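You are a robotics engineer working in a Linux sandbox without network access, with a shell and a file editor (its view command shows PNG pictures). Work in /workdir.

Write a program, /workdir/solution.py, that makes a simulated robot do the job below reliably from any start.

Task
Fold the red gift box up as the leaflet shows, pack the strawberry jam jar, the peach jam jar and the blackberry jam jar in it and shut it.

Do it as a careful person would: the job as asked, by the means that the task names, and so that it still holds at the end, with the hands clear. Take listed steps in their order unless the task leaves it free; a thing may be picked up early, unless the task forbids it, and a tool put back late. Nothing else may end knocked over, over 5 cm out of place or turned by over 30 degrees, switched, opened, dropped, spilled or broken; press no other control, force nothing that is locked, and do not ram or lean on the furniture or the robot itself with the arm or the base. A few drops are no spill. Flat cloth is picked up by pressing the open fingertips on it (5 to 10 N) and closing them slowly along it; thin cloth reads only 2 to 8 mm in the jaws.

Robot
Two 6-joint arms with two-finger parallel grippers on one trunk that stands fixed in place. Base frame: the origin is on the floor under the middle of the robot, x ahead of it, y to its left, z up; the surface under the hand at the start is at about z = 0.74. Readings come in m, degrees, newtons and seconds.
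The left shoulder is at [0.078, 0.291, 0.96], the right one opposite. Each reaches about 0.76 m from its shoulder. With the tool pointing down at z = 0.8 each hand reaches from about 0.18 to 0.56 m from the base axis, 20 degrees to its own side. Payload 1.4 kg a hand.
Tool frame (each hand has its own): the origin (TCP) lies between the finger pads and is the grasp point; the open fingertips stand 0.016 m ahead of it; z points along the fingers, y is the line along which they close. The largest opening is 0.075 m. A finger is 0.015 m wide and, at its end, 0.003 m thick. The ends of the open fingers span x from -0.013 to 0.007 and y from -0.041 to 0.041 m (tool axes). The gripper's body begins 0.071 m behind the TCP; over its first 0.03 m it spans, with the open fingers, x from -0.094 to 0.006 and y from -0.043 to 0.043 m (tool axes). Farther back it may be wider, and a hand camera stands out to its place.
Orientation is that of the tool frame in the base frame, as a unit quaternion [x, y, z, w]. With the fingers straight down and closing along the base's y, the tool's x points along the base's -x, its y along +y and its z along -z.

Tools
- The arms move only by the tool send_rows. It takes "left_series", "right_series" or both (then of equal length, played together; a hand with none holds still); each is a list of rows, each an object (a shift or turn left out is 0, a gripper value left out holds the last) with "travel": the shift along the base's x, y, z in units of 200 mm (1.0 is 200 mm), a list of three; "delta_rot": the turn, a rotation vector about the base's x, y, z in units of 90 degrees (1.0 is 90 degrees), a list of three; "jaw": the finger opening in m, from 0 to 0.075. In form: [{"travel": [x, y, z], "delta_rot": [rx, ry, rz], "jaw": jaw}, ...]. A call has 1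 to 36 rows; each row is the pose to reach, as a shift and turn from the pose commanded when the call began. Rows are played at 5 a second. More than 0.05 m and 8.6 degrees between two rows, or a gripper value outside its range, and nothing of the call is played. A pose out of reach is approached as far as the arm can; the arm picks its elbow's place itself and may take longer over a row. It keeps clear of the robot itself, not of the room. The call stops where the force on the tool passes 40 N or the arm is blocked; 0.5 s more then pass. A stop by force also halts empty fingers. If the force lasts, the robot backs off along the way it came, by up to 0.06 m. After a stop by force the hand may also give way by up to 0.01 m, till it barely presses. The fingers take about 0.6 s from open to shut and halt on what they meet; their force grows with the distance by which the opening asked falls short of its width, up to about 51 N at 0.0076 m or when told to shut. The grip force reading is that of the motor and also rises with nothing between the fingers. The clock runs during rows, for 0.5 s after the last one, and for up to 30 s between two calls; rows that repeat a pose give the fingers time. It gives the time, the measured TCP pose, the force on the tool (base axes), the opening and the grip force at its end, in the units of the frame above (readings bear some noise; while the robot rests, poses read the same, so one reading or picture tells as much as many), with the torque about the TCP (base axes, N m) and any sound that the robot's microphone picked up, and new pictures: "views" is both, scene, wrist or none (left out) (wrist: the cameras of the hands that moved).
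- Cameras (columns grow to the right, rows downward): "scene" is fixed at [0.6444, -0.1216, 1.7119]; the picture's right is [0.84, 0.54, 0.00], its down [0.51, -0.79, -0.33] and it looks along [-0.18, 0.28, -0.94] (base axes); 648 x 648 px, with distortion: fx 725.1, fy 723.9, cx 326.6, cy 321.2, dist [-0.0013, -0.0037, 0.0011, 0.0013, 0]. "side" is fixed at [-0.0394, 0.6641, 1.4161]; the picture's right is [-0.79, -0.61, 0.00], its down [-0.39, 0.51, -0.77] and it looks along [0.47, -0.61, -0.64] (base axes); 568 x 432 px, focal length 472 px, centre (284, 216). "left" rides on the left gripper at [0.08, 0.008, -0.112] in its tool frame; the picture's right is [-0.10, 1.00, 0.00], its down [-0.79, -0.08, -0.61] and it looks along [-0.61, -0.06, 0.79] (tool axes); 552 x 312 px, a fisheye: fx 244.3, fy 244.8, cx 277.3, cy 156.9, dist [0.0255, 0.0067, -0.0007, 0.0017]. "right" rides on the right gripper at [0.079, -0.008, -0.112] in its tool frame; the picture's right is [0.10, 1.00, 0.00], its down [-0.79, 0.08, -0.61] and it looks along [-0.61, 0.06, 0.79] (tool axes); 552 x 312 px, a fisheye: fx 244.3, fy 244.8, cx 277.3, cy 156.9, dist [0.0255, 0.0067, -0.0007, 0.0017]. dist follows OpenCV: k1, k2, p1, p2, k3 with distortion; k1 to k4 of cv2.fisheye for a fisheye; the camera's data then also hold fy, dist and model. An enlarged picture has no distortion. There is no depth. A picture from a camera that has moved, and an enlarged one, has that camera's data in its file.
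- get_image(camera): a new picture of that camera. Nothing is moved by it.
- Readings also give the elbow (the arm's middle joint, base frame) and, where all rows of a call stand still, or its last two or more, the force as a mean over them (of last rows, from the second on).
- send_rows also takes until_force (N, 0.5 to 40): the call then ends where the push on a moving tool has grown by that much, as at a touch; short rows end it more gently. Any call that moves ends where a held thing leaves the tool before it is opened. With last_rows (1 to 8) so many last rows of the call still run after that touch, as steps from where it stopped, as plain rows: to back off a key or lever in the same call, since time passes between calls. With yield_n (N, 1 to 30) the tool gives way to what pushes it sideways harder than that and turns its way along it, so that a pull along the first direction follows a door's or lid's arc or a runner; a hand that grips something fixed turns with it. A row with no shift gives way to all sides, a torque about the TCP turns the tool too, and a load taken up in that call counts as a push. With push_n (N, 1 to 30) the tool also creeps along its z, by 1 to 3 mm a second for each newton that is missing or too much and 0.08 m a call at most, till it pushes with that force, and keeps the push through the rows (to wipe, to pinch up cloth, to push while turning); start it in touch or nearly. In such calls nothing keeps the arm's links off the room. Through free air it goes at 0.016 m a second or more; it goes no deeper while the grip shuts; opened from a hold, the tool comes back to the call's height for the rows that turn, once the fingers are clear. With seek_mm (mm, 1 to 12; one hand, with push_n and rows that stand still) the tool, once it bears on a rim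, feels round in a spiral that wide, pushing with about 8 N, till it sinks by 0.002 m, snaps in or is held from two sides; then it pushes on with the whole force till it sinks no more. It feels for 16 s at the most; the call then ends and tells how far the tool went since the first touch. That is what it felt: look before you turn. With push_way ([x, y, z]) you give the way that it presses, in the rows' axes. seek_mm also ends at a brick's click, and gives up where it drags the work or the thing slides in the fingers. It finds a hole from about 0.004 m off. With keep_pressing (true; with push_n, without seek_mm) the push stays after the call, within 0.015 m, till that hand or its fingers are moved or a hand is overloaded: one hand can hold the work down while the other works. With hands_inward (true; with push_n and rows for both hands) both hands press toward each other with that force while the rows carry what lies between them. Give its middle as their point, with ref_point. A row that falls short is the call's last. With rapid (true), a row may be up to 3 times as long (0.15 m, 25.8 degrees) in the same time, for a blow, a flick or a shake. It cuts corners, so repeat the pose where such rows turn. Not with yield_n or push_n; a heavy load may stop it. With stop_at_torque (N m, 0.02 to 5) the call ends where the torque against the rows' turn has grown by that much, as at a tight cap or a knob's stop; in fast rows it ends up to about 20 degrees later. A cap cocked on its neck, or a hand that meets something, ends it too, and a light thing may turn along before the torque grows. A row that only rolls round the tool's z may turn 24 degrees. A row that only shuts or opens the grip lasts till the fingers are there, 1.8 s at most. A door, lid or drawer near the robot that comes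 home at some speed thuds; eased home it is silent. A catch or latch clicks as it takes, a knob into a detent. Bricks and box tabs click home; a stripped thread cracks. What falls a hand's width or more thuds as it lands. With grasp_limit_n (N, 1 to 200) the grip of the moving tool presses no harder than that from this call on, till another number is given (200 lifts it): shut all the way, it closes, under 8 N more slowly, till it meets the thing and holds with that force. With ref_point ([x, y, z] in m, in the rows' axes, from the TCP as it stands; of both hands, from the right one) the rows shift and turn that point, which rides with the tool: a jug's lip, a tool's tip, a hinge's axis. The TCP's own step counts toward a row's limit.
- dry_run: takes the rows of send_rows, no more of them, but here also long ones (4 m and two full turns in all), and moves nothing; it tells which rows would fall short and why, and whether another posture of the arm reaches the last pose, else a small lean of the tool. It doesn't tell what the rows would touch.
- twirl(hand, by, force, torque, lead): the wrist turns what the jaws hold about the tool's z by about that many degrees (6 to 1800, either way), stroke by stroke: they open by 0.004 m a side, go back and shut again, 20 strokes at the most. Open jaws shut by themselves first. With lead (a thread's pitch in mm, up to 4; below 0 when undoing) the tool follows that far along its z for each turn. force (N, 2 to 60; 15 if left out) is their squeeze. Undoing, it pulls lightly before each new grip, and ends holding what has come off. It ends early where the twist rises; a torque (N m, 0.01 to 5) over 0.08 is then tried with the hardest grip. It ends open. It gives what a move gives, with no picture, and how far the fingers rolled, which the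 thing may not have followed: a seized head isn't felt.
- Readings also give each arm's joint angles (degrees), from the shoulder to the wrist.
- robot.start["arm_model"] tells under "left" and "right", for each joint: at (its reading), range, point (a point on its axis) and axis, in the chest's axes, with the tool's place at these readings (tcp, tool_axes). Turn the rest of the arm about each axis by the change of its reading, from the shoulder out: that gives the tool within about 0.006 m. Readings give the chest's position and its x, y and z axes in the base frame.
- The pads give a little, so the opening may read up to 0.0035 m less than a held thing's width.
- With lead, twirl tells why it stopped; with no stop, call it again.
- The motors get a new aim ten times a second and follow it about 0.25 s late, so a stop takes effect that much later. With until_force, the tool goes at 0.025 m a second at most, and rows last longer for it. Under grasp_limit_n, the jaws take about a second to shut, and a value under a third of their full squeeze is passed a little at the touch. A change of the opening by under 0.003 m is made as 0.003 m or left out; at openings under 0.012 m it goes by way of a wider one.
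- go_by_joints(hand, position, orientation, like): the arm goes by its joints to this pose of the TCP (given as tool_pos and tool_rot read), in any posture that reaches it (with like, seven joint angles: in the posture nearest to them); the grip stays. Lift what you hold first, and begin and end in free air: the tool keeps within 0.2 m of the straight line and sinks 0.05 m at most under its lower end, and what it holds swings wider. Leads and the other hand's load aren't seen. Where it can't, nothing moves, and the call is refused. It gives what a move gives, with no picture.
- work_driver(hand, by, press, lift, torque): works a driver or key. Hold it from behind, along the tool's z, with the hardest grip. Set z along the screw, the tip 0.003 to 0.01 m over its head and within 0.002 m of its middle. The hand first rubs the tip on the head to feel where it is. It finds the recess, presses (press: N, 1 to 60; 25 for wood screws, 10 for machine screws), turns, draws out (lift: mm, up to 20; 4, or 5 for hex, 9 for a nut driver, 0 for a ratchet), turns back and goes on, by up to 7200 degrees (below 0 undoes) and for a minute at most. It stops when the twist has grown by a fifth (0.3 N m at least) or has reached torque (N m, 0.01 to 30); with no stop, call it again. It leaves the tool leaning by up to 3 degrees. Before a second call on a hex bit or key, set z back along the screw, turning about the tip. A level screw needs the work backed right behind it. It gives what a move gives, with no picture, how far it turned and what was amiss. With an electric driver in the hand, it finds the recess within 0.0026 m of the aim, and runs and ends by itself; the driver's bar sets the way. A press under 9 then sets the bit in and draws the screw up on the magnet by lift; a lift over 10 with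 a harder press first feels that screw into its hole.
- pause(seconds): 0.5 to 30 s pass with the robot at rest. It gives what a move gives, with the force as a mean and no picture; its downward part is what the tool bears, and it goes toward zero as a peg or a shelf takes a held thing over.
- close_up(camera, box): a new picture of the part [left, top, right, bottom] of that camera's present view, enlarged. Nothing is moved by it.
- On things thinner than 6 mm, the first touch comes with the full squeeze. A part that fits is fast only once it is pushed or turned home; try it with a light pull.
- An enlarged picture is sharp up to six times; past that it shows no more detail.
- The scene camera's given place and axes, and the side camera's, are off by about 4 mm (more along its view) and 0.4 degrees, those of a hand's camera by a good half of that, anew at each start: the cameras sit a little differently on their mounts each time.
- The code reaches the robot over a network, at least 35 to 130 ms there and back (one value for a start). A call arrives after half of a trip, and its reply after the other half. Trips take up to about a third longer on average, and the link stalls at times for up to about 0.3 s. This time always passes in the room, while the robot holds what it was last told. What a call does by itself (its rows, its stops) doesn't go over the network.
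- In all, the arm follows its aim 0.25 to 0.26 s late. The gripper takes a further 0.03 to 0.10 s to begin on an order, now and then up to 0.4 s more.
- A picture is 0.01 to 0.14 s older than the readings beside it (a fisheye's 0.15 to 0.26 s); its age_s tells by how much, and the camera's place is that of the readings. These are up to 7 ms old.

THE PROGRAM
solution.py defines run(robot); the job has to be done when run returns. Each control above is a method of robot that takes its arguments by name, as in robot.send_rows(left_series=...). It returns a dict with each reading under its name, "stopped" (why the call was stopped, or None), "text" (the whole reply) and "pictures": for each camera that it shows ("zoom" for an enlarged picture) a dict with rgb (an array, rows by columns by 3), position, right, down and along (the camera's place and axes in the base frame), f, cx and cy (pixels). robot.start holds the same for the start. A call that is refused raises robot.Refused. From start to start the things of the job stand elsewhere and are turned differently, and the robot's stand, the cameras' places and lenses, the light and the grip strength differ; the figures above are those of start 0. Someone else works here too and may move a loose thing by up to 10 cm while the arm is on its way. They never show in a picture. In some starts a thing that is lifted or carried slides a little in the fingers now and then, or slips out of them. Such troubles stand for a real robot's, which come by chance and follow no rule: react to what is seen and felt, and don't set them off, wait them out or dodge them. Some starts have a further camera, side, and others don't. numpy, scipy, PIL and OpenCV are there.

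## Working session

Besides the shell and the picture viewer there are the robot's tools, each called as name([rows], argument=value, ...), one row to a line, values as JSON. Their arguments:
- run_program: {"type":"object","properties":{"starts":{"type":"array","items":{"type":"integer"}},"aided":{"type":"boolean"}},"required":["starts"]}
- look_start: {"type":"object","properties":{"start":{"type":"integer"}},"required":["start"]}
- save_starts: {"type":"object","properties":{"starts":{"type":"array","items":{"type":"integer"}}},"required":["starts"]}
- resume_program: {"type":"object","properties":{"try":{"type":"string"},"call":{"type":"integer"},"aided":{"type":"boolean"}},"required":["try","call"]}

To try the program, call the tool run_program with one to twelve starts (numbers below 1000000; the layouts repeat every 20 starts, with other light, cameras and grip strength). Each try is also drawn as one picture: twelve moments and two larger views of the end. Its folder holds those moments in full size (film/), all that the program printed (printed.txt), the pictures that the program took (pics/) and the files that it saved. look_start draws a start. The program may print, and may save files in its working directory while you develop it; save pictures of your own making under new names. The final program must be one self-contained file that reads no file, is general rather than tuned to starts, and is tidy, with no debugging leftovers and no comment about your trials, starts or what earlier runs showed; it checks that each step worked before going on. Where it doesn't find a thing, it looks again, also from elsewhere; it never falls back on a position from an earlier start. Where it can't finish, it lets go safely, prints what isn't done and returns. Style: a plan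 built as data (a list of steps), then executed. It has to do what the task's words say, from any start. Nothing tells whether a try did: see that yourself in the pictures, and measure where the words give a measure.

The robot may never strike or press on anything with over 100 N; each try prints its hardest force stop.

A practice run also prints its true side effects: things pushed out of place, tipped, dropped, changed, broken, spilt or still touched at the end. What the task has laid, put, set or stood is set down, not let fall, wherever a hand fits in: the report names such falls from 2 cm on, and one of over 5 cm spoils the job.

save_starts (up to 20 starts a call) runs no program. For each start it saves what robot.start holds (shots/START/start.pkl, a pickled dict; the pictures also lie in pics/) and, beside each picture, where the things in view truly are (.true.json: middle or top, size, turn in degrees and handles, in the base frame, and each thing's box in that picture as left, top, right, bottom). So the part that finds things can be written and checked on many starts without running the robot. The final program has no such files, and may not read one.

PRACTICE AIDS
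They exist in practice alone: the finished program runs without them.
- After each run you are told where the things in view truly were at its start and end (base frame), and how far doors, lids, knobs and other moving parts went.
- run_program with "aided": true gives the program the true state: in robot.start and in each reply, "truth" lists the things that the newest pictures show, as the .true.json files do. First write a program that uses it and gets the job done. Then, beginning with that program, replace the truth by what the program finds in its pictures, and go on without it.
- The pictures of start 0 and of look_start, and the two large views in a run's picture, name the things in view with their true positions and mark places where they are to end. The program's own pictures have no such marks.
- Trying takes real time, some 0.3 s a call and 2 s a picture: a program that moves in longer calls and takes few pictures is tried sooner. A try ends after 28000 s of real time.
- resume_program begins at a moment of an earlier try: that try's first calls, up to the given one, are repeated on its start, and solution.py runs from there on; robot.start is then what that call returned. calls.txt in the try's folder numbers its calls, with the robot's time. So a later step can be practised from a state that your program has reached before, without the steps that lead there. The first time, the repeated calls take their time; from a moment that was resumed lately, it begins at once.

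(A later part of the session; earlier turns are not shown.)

```bash
cd /workdir; wc -l src/*.py
```

```text
   111 src/a_geometry.py
   210 src/b_arm.py
    93 src/c_box.py
   245 src/d_vision.py
   154 src/e_rig.py
   105 src/f_room.py
   279 src/g_job.py
   168 src/h_survey.py
   218 src/i_walls.py
   184 src/j_sides.py
   220 src/k_pack.py
   133 src/y_plan.py
  2120 total
```

```bash
cd /workdir; cat src/k_pack.py; cat src/y_plan.py
```

```text
# ---------------------------------------------------------------- the jars

Taken = namedtuple('Taken', 'name tilt grasp')
SLOTS = {'strawberry': 48, 'peach': 2, 'blackberry': -44}
JAR_WEIGHT = np.array([0, 0, 1.0, 0, 0, 0])
JAR_GRIP = np.array([-6, 0, 8.0])       # the point of the tool that goes 11 mm under the middle of a jar's lid


def on_jar(top, toward, tilt, jaw, roll=0):
    return at(top - 11 * Z, rot(toward, roll) @ lean(toward, tilt, -toward), JAR_GRIP, jaw=jaw)


def into_box(x, y, tilt, jaw=None):
    """The way down to a place in the box.  It comes in over the front wall, so as to pass under the tuck flap."""
    return [on_jar(np.array([x, side, CARD + JAR_HEIGHT + up]), -X, tilt, jaw)
            for side, up in ((-48, 80), (-17, 74), (-14, 42), (y - 4, 22), (y, 0))]


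def is_packed(job, name):
    """Whether a jar stands about in its slot, clear of where the wings and the tuck flap will go."""
    if name not in job.packed:
        return False
    x, y, _ = job.packed[name]
    return abs(x - SLOTS[name]) < 14 and abs(x) < 55.5 and -16 < y < 20


def is_taken(job, name):
    return is_packed(job, name) or bool(job.jar) and job.jar.name == name and job.arms['right'].gap > 30


def way_to_jar(job, name, top):
    """The tilt, and the aims down to a jar, that leave the right hand most room both there and in the box."""
    def way(azimuth, tilt, roll):
        return [raised(on_jar(top, heading(azimuth), tilt, 58, roll), up) for up in (55, 8, 0)]

    def worth(azimuth, tilt, roll):
        room = min(job.ease('right', [raised(aim, 9) for aim in way(azimuth, tilt, roll)[:2]]), setting[tilt], 14)
        return room - 0.1 * abs(tilt - 20) - 0.02 * abs(azimuth - 50) - 0.5 * abs(roll)
    slot, (x, y, _) = SLOTS[name], apply(inv(job.B), top)
    setting = {tilt: job.ease('right', [placed(job.B, aim) for aim in into_box(slot, 0, tilt)[::4]])
               for tilt in range(25 if slot < 0 else 15, 31 if slot > 20 else 51, 5)}
    if abs(x) < 82 and abs(y) < 45:
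        tilt = 30 if x < -20 else 20
        return tilt, [placed(job.B, aim) for aim in into_box(x, np.clip(y, -8, 4), tilt, 56)]
    choice = max(product(range(-60, 151, 15), setting, (0, 10)), key=lambda choice: worth(*choice))
    return choice[1], way(*choice)


def take_jar(job, name):
    """Go to where a jar was seen, look again from there, take it by its lid and lift it."""
    hand = 'right'
    arm, job.jar = job.arms[hand], None
    arm.cargo = arm.cargo[:0]
    job.let_go(hand)
    for _ in range(4):
        if name not in job.packed and name not in job.room.jars:
            job.look_for_jar(name)
        top = job.forget_jar(name)
        tilt, way = way_to_jar(job, name, top)
        job.note_jar(name, top)
        job.travel(hand, way[0])
        job.forget_jar(name)
        seen = find_lid(job.view(hand), name, top, 120)
        if seen is not None:
            job.note_jar(name, seen)
            if norm(seen - top) < 9:
                break
    else:
        raise Trouble(f'the {name} jam jar does not stay put')
    way = [placed(shift(0.7 * (seen - top)), aim) for aim in way]
    job.rig.move(hand, way[1:], speed=12)
    job.rig.settle(hand)
    job.forget_jar(name)
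    job.pinch(hand, 30, 36, 45)
    job.jar = Taken(name, tilt, way[-1]._replace(jaw=None))
    arm.cargo = apply(inv(arm.now), [seen + JAR_WIDTH / 2 * heading(a) - JAR_HEIGHT * Z for a in range(0, 360, 30)])
    job.rig.move(hand, [Aim(aim.T, JAR_WEIGHT) for aim in way[-2::-1]], speed=15, rest=0)


def drop_off(job, way):
    """Let go of a jar that stands, and go back the way that led down."""
    arm, job.jar = job.arms['right'], None
    arm.cargo = arm.cargo[:0]
    job.rig.grip('right', 49)
    job.rig.move('right', way[-2::-1], speed=14)


def set_jar(job, name):
    """Stand the jar that is in the fingers in its slot, and see that it is there."""
    hand, tilt = 'right', job.jar.tilt
    x = max(min([SLOTS[name], *(top[0] - 46 for top in job.packed.values() if top[0] > SLOTS[name])]), -51)
    way = into_box(x, -3, tilt)
    job.park('left')
    job.approach(hand, way[0])
    aside = [Aim(aim.T, JAR_WEIGHT) for aim in into_box(x - 5 * bool(job.packed), -3, tilt)]
    job.move(hand, aside[:3], speed=12)
    expect(job.arms[hand].gap > 30, f'the {name} jam jar slipped out of the fingers')
    job.move(hand, [aside[3], placed(shift(0, 0, 5), aside[4]), raised(way[4], -2)], speed=6)
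    job.rig.settle(hand, 4)
    drop_off(job, [placed(job.B, aim) for aim in way])
    job.look()
    view = job.view(hand)
    for other in {name, *job.packed}:
        top = find_lid(view, other, apply(job.B, (0, 0, CARD + JAR_HEIGHT)), 75)
        if top is not None:
            job.note_jar(other, top)
    expect(name in job.packed, f'the {name} jam jar is not seen in the box')


def put_back(job):
    """Stand a jar that is still in the fingers where it was taken from."""
    if job.jar and job.arms['right'].gap > 30:
        way = [raised(job.jar.grasp, up) for up in (60, 8, -3)]
        job.travel('right', way[0])
        job.rig.move('right', way[1:], speed=8)
        drop_off(job, way)


# ---------------------------------------------------------------- the lid

UPRIGHT = {'back': 90, 'lid': 0}


def on_wing(e, angles, wing, gap, push=0, reach=33):
    """The front fingertip on a wing's outside, reach from its crease; the other finger is behind the lid."""
    T = frames({**angles, 'wing' + END[e]: wing})['wing' + END[e]]
    R = rot(X, slope_of('lid', angles) - 90) @ lean(-e * X, 60, e * X)
    point = fingertip(R, -Y, gap + np.interp(wing, [40, 140], [7, 0]), -6)
    return at(apply(T, (e * (79.4 + reach), 156.4, 0)), R, point, push * T[:3, 2], gap)


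def press_wing(job, e):
    """Sweep a wing right over and pinch it to the lid."""
    def before():
        start = job.angles.get('wing' + END[e], 0)
        return on_wing(e, job.angles, start - 20, 46) if start > 20 else placed(shift(0, 15, 0), on_wing(e, job.angles, 0, 46))
    hand, start = HAND_AT[e], job.angles.get('wing' + END[e], 0)
    job.approach(hand, backed(before(), 45))
    job.move(hand, [before()], rest=0)
    job.angles['wing' + END[e]] = 95
    job.move(hand, [on_wing(e, job.angles, wing, np.interp(wing, [90, 120, 160], [46, 36, 17]),
                            np.interp(wing, [0, 60, 100, 130], [0, 2, 2, 0]))
                    for wing in range(0, 161, 20) if wing > start - 20], speed=7)
    job.move(hand, [on_wing(e, job.angles, 172, 8)], speed=5, rest=0, grasp_limit_n=12)
    way_out = [on_wing(e, job.angles, wing, gap) for wing, gap in ((160, 20), (130, 38), (100, 48), (70, 48))]
    job.holds[hand] = Hold('wing', [*way_out, backed(way_out[-1], 50)], {'wing' + END[e]: 95})
    job.pinch(hand, 12, 4.4, 12)
    job.angles['wing' + END[e]] = 172


def fold_wing(job, e):
    """Fold a wing so far that it springs back square, while the other hand holds the lid."""
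    if HAND_AT[-e] not in job.holds:
        (press_wing if job.angles.get('wing' + END[-e], 0) > 45 else hold_lid)(job, -e)
    press_wing(job, e)


def clear_hands(job):
    for hand in HANDS:
        job.let_go(hand)
    for hand in HANDS:
        job.park(hand)
    job.look()


def are_clear(job):
    return not job.holds and not job.working


def tuck_contacts(lid, tuck, reach=36):
    """Spots on the outsides of the tuck flap and of the lid, reach from the crease between them."""
    placed = frames({'back': 90, 'lid': lid, 'tuck': tuck})
    return apply(placed['tuck'], (0, 194.6 + reach, 0)), apply(placed['lid'], (0, 194.6 - reach, 0))


def lid_axes(roll):
    return rot(X, roll) @ lean(X, 35, -X)


def on_tuck(lid, tuck, forward=0, down=0):
    """The front fingertip on the tuck flap's outside; the other finger stays clear of the lid."""
    R = lid_axes(-8)
    return at(tuck_contacts(lid, tuck)[0], R, fingertip(R, -Y, 62 + np.interp(lid + tuck, [40, 120], [5, 0]), 6),
              -forward * Y - down * Z, 62)


def round_tuck(lid, tuck, down, slack=-1):
    """Lid and tuck flap between the fingertips, as a wedge."""
    front, back = tuck_contacts(lid, tuck)
    return at((front + back) / 2, lid_axes(lid + tuck / 2 - 90), TIP + 6 * X, -down * Z, norm(front - back) + slack)


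def on_lid(lid, roll, gap, down, reach=36):
    """The back fingertip on the lid."""
    R = lid_axes(roll)
    return at(tuck_contacts(lid, 0, reach)[1], R, fingertip(R, Y, gap, 6), -down * Z, gap)


def shut_lid(job):
    """Bend the tuck flap under, swing the lid down until the flap is behind the front wall, and press it home."""
    hand = 'left'

    def behind():
        return placed(shift(0, 16, 0), on_tuck(job.angles['back'] + job.angles['lid'] - 90, job.angles['tuck']))
    job.approach(hand, placed(shift(-45, 5, 20), behind()))
    job.move(hand, [behind()], rest=0)
    job.move(hand, [on_tuck(*stage) for stage in ((8, 35, 0.3, 2), (16, 44, 0, 3.6), (20, 55, -2, 6), (22, 70, -2, 5.5),
                                                 (24, 85, -2, 5))], speed=5)
    job.rig.settle(hand, 3, 3)
    job.move(hand, [round_tuck(28, 100, 5.5, 2), round_tuck(32, 112, 5), round_tuck(36, 120, 5)], speed=4, spin=3)
    job.move(hand, [round_tuck(lid, 120, 4.2) for lid in (45, 55, 64)], speed=4, spin=3)
    job.rig.settle(hand, 3, 3)
    job.move(hand, [on_lid(64, 22, 48, 5), on_lid(66, 8, 58, 6)], speed=4, spin=3)
    job.move(hand, [on_lid(78, 5, 58, 8), on_lid(90, 5, 58, 9)], speed=4)
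    job.move(hand, [on_lid(88, 5, 58, 0), raised(on_lid(90, 5, 58, 0), 30), raised(on_lid(90, 5, 0, 0, 12), 30)], rest=0)
    job.move(hand, [on_lid(89, 5, 0, 0, 12), on_lid(91, 5, 0, 9, 12)], speed=6)
    job.move(hand, [on_lid(90, 5, 0, 0, 12), raised(on_lid(90, 5, 0, 0, 12), 60)], speed=10, rest=0)
    job.angles.update(back=90, lid=90, tuck=90)


# ---------------------------------------------------------------- the plan

def uses(hand, *aims):
    return [(hand, aim) for aim in aims]


def crease_uses(panel):
    gap = CREASES[panel][1]
    return uses('left', on_crease(panel, -3, 60, gap), on_crease(panel, -3, 4, gap), on_crease(panel, 55, 6, gap))


def pinch_uses(pinch, shapes):
    return uses('left', pinch.over({pinch.panel: 20}), pinch.astride({pinch.panel: 20}), *map(pinch.aim, shapes))


def end_uses(e):
    """The poses of the hand that folds the ears and creases the flap at one end, and of the one that holds."""
    ears = [on_ear(e, wall, angle) for wall in ('front', 'back') for angle in (0, 50, 90, 130, 175)]
    return uses(HAND_AT[-e], CLAMPS[-e].aim({'front': 90}), CLAMPS[-e].over({'front': 80})) + uses(
        HAND_AT[e], *ears, on_ear(e, 'back', 0, 60), scoop(e, 0, 20, 32, 16, 5), backed(scoop(e, 0, 20, 32, 16, 5), 50),
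        scoop(e, 70, 55, 32, 22), deep_pinch(e, 42, 50, 60), deep_pinch(e, 0, 105, 0))


def roll_uses(e):
    start = before_roll(e, 22)
    return uses(HAND_AT[e], raised(backed(start, 45), 35), start, rising(e, 88), on_side(e, rock=7))


WALLS_UP = {'front': 85, 'back': 80, 'tuck': 20}
BUILT = {**WALLS_UP, **{name + end: 90 for name in ('front ear', 'back ear', 'outer', 'top', 'inner') for end in 'LR'}}

FOR_FRONT = Station(np.array([375, 220, -5]), FLAT, crease_uses('front') + pinch_uses(
    FRONT_PINCH, [{'front': angle} for angle in (90, 120, 146)]))
FOR_BACK = Station(np.array([385, 160, -24]), {'front': 83}, crease_uses('tuck') + uses(
    'right', on_base(6), on_base(75)) + pinch_uses(TUCK_PINCH, map(back_shape, (30, 65, 100, 125, 150))))
FOR_FLAPS = Station(np.array([375, 225, -90]), WALLS_UP, crease_uses('innerL') + crease_uses('innerR') + uses(
    'left', TUCK_PINCH.aim(WALLS_UP)) + end_uses(1))
FOR_SIDES = Station(np.array([383, 202, -89]), {**WALLS_UP, 'outerR': 22, 'topR': 46, 'innerR': 17},
                    end_uses(-1) + roll_uses(-1) + roll_uses(1) + uses(
    'right', backed(on_lid_edge(1, 56, 2, 44), 80), on_lid_edge(1, 56, 2, 44), on_lid_edge(1, 74, 2),
    on_lid_edge(1, 90, 2)))
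FOR_JARS = Station(np.array([385, 100, -90]), BUILT, uses('right', on_side(1), *(
    aim for x in SLOTS.values() for aim in into_box(x, 0, 35 if x > 20 else 45)[::4])) + [
    (HAND_AT[e], aim) for e in END for aim in (backed(on_wing(e, UPRIGHT, 0, 46), 45), on_wing(e, UPRIGHT, 90, 46),
                                               on_wing(e, UPRIGHT, 172, 8))] + uses(
    'left', placed(shift(0, 16, 0), on_tuck(-5, 22)), round_tuck(28, 100, 0), round_tuck(64, 120, 0)))

# A step is finished when its check says so (without one: when it has run to its end) and its folds are at least so far.
Step = namedtuple('Step', 'what action arguments folds check', defaults=((), {}, None))
SIDES = {-1: 'left', 1: 'right'}


def at_station(station):
    return Step('move the box to where the hands can work on it', bring, (station,), check=is_brought)


def lifting(what, panel):
    return Step(f'lift the {what} off the table', lift_flap, (panel,), check=is_lifted)


def end_steps(e):
    return [*(Step(f'fold the {SIDES[e]} {wall} ear in', fold_ear, (e, wall), {f'{wall} ear{END[e]}': 76})
              for wall in ('back', 'front')),
            Step(f'crease the {SIDES[e]} side flap', crease_top, (e,), {'outer' + END[e]: 8})]


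def jar_steps(name):
    return [Step(f'take the {name} jam jar', take_jar, (name,), check=is_taken),
            Step(f'stand the {name} jam jar in the box', set_jar, (name,), check=is_packed)]


# The plan, in stages.  Within a stage, a step that has come undone is done again.
PLAN = [
    [Step('find the blank and the jars', survey),
     *(Step(f'calibrate the {hand} arm', calibrate, (hand,)) for hand in HANDS[::-1])],
    [at_station(FOR_FRONT), lifting('front wall', 'front'), Step('fold the front wall up', raise_front, (), {'front': 55})],
    [at_station(FOR_BACK), lifting('tuck flap', 'tuck'), Step('fold the back wall up', raise_back, (), {'back': 50})],
    [at_station(FOR_FLAPS), *(lifting(f'{SIDES[e]} side flap', 'inner' + END[e]) for e in (1, -1)), *end_steps(1)],
    [at_station(FOR_SIDES), *end_steps(-1)],
    [at_station(FOR_SIDES), *(Step(f'roll the {SIDES[e]} side wall in and lock it', build_side, (e,), check=is_locked) for e in END)],
    [at_station(FOR_JARS), *(step for name in SLOTS for step in jar_steps(name))],
    [at_station(FOR_JARS), *(Step(f'fold the {SIDES[e]} lid wing', fold_wing, (e,), {'wing' + END[e]: 80}) for e in (1, -1)),
     Step('let go of the wings', clear_hands, check=are_clear)],
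    [at_station(FOR_JARS), Step('shut the lid', shut_lid), Step('take the hands away', clear_hands, check=are_clear)],
]
TRIES = 5


def is_finished(job, step):
    ran = step.check(job, *step.arguments) if step.check else step.what in job.done
    return ran and all(job.angles.get(name, 0) >= least for name, least in step.folds.items())


def perform(job, step):
    job.done.discard(step.what)
    try:
        step.action(job, *step.arguments)
        if step.folds and job.working not in job.holds:
            job.look()
        job.done.add(step.what)
    except (Trouble, job.robot.Refused) as trouble:
        print(f'Could not {step.what}: {trouble}.')
        job.recover()


def work_through(job, stage):
    """Do the first unfinished step of a stage until none is left; gives the steps that could not be done."""
    def unfinished():
        return [k for k, step in enumerate(stage) if not is_finished(job, step)]
    tries = Counter()
    job.so_far_so_good = lambda: all(k >= left[0] for k in unfinished())
    while (left := unfinished()) and tries[left[0]] < TRIES:
        tries[left[0]] += 1
        perform(job, stage[left[0]])
    return [stage[k] for k in left]


def give_up(job, steps):
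    with suppress(Trouble):
        put_back(job)
    job.recover()
    for hand in HANDS:
        with suppress(Trouble):
            job.park(hand)
    print('Not done:', '; '.join(dict.fromkeys(step.what for step in steps)) + '.')


def run(robot):
    job = Job(robot)
    for number, stage in enumerate(PLAN):
        if left := work_through(job, stage):
            return give_up(job, left + [step for later in PLAN[number + 1:] for step in later])
    print('The box is folded, packed and shut.')
```

```bash
cd /workdir; cat src/a_geometry.py src/c_box.py src/e_rig.py
```

```text
"""Fold the red gift box, pack the three jam jars in it and shut it.

Lengths are in mm, angles in degrees, forces in N.  Poses are 4 x 4 matrices.
The box frame has x along the box (to its right), y toward the lid and z up
from the table.  An end of the box is -1 (left) or +1 (right).
"""
from collections import Counter, namedtuple
from contextlib import suppress
from functools import lru_cache
from itertools import product

import cv2
import numpy as np
from numpy.linalg import inv, norm
from scipy.sparse.csgraph import dijkstra
from scipy.spatial import cKDTree
from scipy.spatial.distance import cdist
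from scipy.spatial.transform import Rotation

TABLE = 740.0
X, Y, Z = np.eye(3)
HANDS = ('left', 'right')
OTHER = {'left': 'right', 'right': 'left'}


class Trouble(Exception):
    """A step did not go as planned; it may be tried again."""


# ---------------------------------------------------------------- geometry

def unit(v):
    v = np.asarray(v, float)
    return v / (norm(v, axis=-1, keepdims=True) + 1e-12)


def sin(angle):
    return np.sin(np.radians(angle))


def cos(angle):
    return np.cos(np.radians(angle))


def heading(angle):
    return np.array([cos(angle), sin(angle), 0.0])


def rot(axis, angle):
    x, y, z = axis
    K = np.array([[0, -z, y], [z, 0, -x], [-y, x, 0.0]])
    return np.eye(3) + sin(angle) * K + (1 - cos(angle)) * K @ K


def turn_of(R):
    return np.degrees(Rotation.from_matrix(R).as_rotvec())


def pose(R=np.eye(3), p=(0, 0, 0)):
    T = np.eye(4)
    T[:3, :3], T[:3, 3] = R, p
    return T


def shift(*p):
    return pose(p=np.hstack(p))


def twist(x):
    return pose(rot(unit(x[3:]), norm(x[3:])), x[:3])


def apply(T, points):
    return np.asarray(points, float) @ T[:3, :3].T + T[:3, 3]


def on_table(x, y, yaw):
    return pose(rot(Z, yaw), (x, y, TABLE))


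def place_of(T):
    return np.array([T[0, 3], T[1, 3], np.degrees(np.arctan2(T[1, 0], T[0, 0]))])


def apart(A, B):
    """Distance and angle between two poses."""
    return norm(B[:3, 3] - A[:3, 3]), norm(turn_of(B[:3, :3] @ A[:3, :3].T))


def blend(A, B, t):
    w = turn_of(B[:3, :3] @ A[:3, :3].T)
    return pose(rot(unit(w), t * norm(w)) @ A[:3, :3], A[:3, 3] + t * (B[:3, 3] - A[:3, 3]))


def polyline(corners, step):
    return np.vstack([np.linspace(a, b, int(norm(np.subtract(b, a)) / step) + 1, endpoint=False)
                      for a, b in zip(corners, corners[1:])] + [corners[-1]])


def solve_robustly(residuals, start, scale, spread, mean=0.0, rounds=3):
    """Least squares that discounts outliers, with a Gaussian prior on the unknowns."""
    x, spread = np.array(start, float), np.asarray(spread, float)
    for _ in range(rounds):
        r = residuals(x)
        J = np.array([(residuals(x + d) - r) / 1e-3 for d in np.eye(len(x)) * 1e-3]).T
        w = 1 / (scale ** 2 + r ** 2)
        H = J.T @ (J * w[:, None]) + np.diag(spread ** -2.0)
        x = x - np.linalg.solve(H, J.T @ (w * r) + (x - mean) / spread ** 2)
    return x, residuals(x), np.sqrt(np.diag(inv(H)))


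# ---------------------------------------------------------------- the box

Panel = namedtuple('Panel', 'parent crease axis outline')
END = {-1: 'L', 1: 'R'}
HAND_AT = {-1: 'left', 1: 'right'}
CARD = 3.0


def cut_blank():
    """The panels of the flat blank, each after the one that it hangs on."""
    def across(half):
        return half + [(-x, y) for x, y in half[::-1] if x]

    def along(half):
        return half + [(x, -y) for x, y in half[::-1]]
    panels = {
        'base': (None, (0, 0), X, across([(90.7, -46.6), (90.7, 46.6)])),
        'front': ('base', (0, -46.6), -X,
                  across([(0, -93.4), (5.4, -95), (9.3, -99), (11, -104.2), (87.5, -104.2), (87.5, -46.6)])),
        'back': ('base', (0, 46.6), X, across([(87.5, 46.6), (87.5, 104.4)])),
        'lid': ('back', (0, 104.4), X, across([(80, 104.4), (80, 194.6)])),
        'tuck': ('lid', (0, 194.6), X,
                 across([(74.6, 194.6), (74.6, 223), (73, 231.8), (68.3, 238.8), (61.3, 243.6), (52.4, 245.2)]))}
    ear = [(87.4, 49.8), (125.4, 49.8), (129.4, 53.9), (129.4, 86.5), (104.6, 101.1), (87.4, 102.2)]
    wing = [(79.4, 107.2), (87, 108.6), (95.5, 112.2), (103.5, 117.8), (112, 125.5), (120, 134.5),
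            (127.9, 145.2), (127.9, 170.2), (79.4, 187.3)]
    for e, end in END.items():
        for name, parent, crease, outline in (
                ('front ear', 'front', 87.4, [(x, -y) for x, y in ear]),
                ('back ear', 'back', 87.4, ear),
                ('wing', 'lid', 79.4, wing),
                ('outer', 'base', 90.7, along([(90.7, 46.8), (96, 47.8), (149.2, 47.8)])),
                ('top', 'outer' + end, 149.2, along([(149.2, 43.7), (155.7, 43.7)])),
                ('inner', 'top' + end, 155.7, along([(155.7, 43.7), (211, 40.7), (211, 10), (214, 8.2)]))):
            panels[name + end] = (parent, (e * crease, 0), -e * Y, [(e * x, y) for x, y in outline])
    for name, (parent, crease, axis, outline) in panels.items():
        anticlockwise = int(np.sign(cv2.contourArea(np.array(outline, 'f4'), True)))
        panels[name] = Panel(parent, np.r_[crease, CARD / 2], axis,
                             np.array([(*p, CARD / 2) for p in outline[::anticlockwise]]))
    return panels


def fill(outline, step=5):
    """Points all over a panel."""
    low, high = outline.min(0), outline.max(0)
    contour = outline[:, :2].astype('f4')
    grid = [(x, y, CARD / 2) for x in np.arange(low[0], high[0], step) for y in np.arange(low[1], high[1], step)
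            if cv2.pointPolygonTest(contour, (float(x), float(y)), False) > 0]
    return np.vstack([polyline([*outline, outline[0]], step), *grid])


def stretches():
    """The panels' rims in short pieces: their ends, their panel's number, whether they are cut and not creased."""
    for number, (name, panel) in enumerate(PANELS.items()):
        creases = [p for other, p in PANELS.items() if p.parent and name in (other, p.parent)]
        rim = polyline([*panel.outline, panel.outline[0]], 7)
        for ends in np.stack([rim[:-1], rim[1:]], 1):
            yield ends, number, all(norm(np.cross(ends - p.crease, p.axis)) > 0.2 for p in creases)


PANELS = cut_blank()
FACES = {name: fill(panel.outline) for name, panel in PANELS.items()}
RIM, OWNER, CUT = map(np.array, zip(*stretches()))
FLAT = {}       # the angles of the folds, by panel; one that is left out is flat


def frames(angles, B=np.eye(4)):
    """For each panel, the move that takes it from the flat blank to where it is."""
    out = {}
    for name, panel in PANELS.items():
        R = rot(panel.axis, angles.get(name, 0))
        out[name] = out.get(panel.parent, B) @ pose(R, panel.crease - R @ panel.crease)
    return out


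def surface(angles, B=np.eye(4)):
    return np.vstack([apply(T, FACES[name]) for name, T in frames(angles, B).items()])


def lineage(name):
    return [name] + lineage(PANELS[name].parent) if name else []


def slope_of(name, angles):
    return sum(angles.get(panel, 0) for panel in lineage(name))


def face(name, angles):
    """A panel's crease, its direction away from the crease and its inner normal, in the box frame."""
    panel, T = PANELS[name], frames(angles)[name]
    return apply(T, panel.crease), T[:3, :3] @ np.cross(Z, panel.axis), T[:3, 2]


# ---------------------------------------------------------------- moving

Aim = namedtuple('Aim', 'T push jaw', defaults=(FREE, None))


def lean(toward, tilt, camera):
    """Tool axes: the fingers point down, tilted toward a level direction; the camera's side is given."""
    x = unit([camera[0], camera[1], 0])
    return rot(np.cross(unit([toward[0], toward[1], 0]), Z), tilt) @ np.c_[x, np.cross(-Z, x), -Z]


def at(place, R, point=TIP, force=None, jaw=None):
    """The aim that puts a point of the tool at a place, pushing there with a force."""
    push = FREE if force is None else np.r_[force, np.cross(R @ point, force) / 1000]
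    return Aim(pose(R, place - R @ point), push, jaw)


def fingertip(R, toward, gap, corner=0):
    """The end of the pad of the finger that lies toward a direction."""
    return TIP + [corner, np.sign(R[:, 1] @ toward) * gap / 2, 0]


def placed(B, aim):
    return Aim(B @ aim.T, (aim.push.reshape(2, 3) @ B[:3, :3].T).ravel(), aim.jaw)


def backed(aim, distance):
    """The same aim, drawn back along the fingers and without its push."""
    return Aim(aim.T @ shift(0, 0, -distance), FREE, aim.jaw)


def raised(aim, height):
    return Aim(shift(0, 0, height) @ aim.T, FREE, aim.jaw)


class Rig:
    """Both arms, and the calls that move them."""

    def __init__(self, robot):
        self.robot = robot
        self.arms = {side: Arm(robot.start, side) for side in HANDS}
        self.clicks = 0
        self.adrift = set()     # the hands whose commanded pose is known only roughly

    def move(self, hand, aims, speed=20, spin=5, rest=2, **options):
        """Take the tool through the aims on straight lines, by at most speed mm and spin degrees a row."""
        arm, rows = self.arms[hand], []
        last, row = Aim(arm.aim, arm.row.push, arm.row.jaw), arm.row
        for aim in aims:
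            aim = aim._replace(jaw=last.jaw if aim.jaw is None else aim.jaw)
            distance, angle = apart(last.T, aim.T)
            count = int(np.ceil(max(distance / speed, angle / spin, norm((aim.push - last.push)[:3]) / 2.5,
                                    abs(aim.jaw - last.jaw) / max(speed, 5), 0.1)))
            steps = np.arange(1, count + 1.0)
            if rest and aim.T is aims[-1].T and distance > 8 * count:
                steps = np.insert(steps, -1, count - 0.25)
            for t in steps / count:
                push = last.push + t * (aim.push - last.push)
                q = arm.solve(blend(last.T, aim.T, t), row.q, row.way, push)
                way = np.clip(row.way + (q - row.q) / 0.12, -1, 1)
                jaw = last.jaw + t * (aim.jaw - last.jaw)
                row = arm.make_row(q, way, push, jaw if aim.jaw or jaw > LEAST_SHUT else 0)
                rows.append(row)
            last = aim
        return self.play({hand: rows + [row] * rest}, **options)

    def swing(self, routes, jaw=None, rest=2, **options):
        """Take free arms through postures, joint by joint; the fingers go to jaw at the end."""
        plans = {}
        for hand, route in routes.items():
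            arm = self.arms[hand]
            if hand in self.adrift:
                self.anchor(hand)
            arm.bias, row, plans[hand] = np.zeros(6), arm.row, []
            for goal in route:
                for q in np.linspace(row.q, goal, int(abs(goal - row.q).max() / 6.5) + 2)[1:]:
                    way = np.clip(row.way + (q - row.q) / 0.12, -1, 1)
                    row = arm.make_row(q, way, FREE, row.jaw)
                    plans[hand].append(row)
                plans[hand].append(row)
            plans[hand].append(row if jaw is None else row._replace(jaw=jaw))
        count = max(map(len, plans.values())) + rest - 2
        return self.play({hand: rows + rows[-1:] * (count - len(rows)) for hand, rows in plans.items()}, **options)

    def grip(self, hand, jaw, force=200, rows=4):
        """Move the fingers alone; gives the opening at which they end."""
        arm = self.arms[hand]
        self.play({hand: [arm.row._replace(jaw=jaw)] * rows}, grasp_limit_n=force)
        return arm.gap

    def settle(self, hand, tolerance=2.5, limit=1):
        """Nudge an arm until its fingertips are where they are aimed, by at most limit degrees a joint."""
        arm = self.arms[hand]
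        for _ in range(3):
            if norm(apply(arm.now, TIP) - apply(arm.aim, TIP)) < tolerance:
                break
            row, miss = arm.row, arm.row.q - arm.q
            off = abs(miss) > 0.2
            arm.bias = np.clip(arm.bias + (miss - 0.15 * np.sign(miss)) * (off & (miss * row.way > 0)), -limit, limit)
            self.play({hand: [arm.make_row(row.q, np.where(off, np.sign(miss), row.way), row.push, row.jaw)] * 2})

    def anchor(self, hand):
        """Rows count from the pose last commanded, which a stop leaves unknown: command a known one."""
        arm = self.arms[hand]
        T, like = arm.row.command, np.zeros(7)
        like[JOINTS] = arm.q
        try:
            arm.read(self.robot.go_by_joints(hand=hand, position=list(T[:3, 3] / 1000), like=list(like),
                                             orientation=list(Rotation.from_matrix(T[:3, :3]).as_quat())))
            self.adrift.discard(hand)
        except self.robot.Refused:
            pass

    def play(self, plans, slips=3, **options):
        """Send the hands' rows, in as many calls as it takes; go on after a stop for card shifting in the fingers."""
        queue, commands = [], {hand: self.arms[hand].row.command for hand in plans}
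        for rows in zip(*plans.values()):
            rows = dict(zip(plans, rows))
            count = int(max(max(np.divide(apart(commands[h], rows[h].command), (46, 8.2))) for h in rows)) + 1
            queue += [{h: row._replace(command=blend(commands[h], row.command, k / count)) for h, row in rows.items()}
                      for k in range(1, count + 1)]
            commands = {h: row.command for h, row in rows.items()}
        while queue:
            batch = queue[:36]
            series = {hand + '_series': [self.order(hand, rows[hand]) for rows in batch] for hand in plans}
            reply = self.robot.send_rows(**series, **options)
            for arm in self.arms.values():
                arm.read(reply)
            for hand, row in batch[-1].items():
                self.arms[hand].row = row
            self.clicks += 'click' in str(reply.get('heard'))
            stop = reply['stopped'] or next((key for key in reply if 'out of reach' in key), None)
            if not stop:
                queue = queue[36:]
                continue
            for hand in HANDS if reply['stopped'] else plans:
                arm = self.arms[hand]
                before, arm.row = arm.row, Row(read_pose(reply, hand), arm.q, np.zeros(6), FREE, arm.row.jaw)
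                self.adrift.add(hand)
                if hand not in plans and before.push.any() and slips:
                    self.play({hand: [before] * 2}, 0)
            if 'left the tool' not in stop or not slips:
                raise Trouble(stop)
            done = int(''.join(filter(str.isdigit, stop.split('row')[-1][:4])) or 1)
            rest = queue[min(done, len(batch)) - 1:]
            return self.play({hand: [rows[hand] for rows in rest] for hand in plans}, slips - 1, **options)

    def order(self, hand, row):
        start = self.arms[hand].row.command
        return {'travel': list((row.command[:3, 3] - start[:3, 3]) / 200),
                'delta_rot': list(turn_of(row.command[:3, :3] @ start[:3, :3].T) / 90),
                'jaw': float(row.jaw) / 1000}
```

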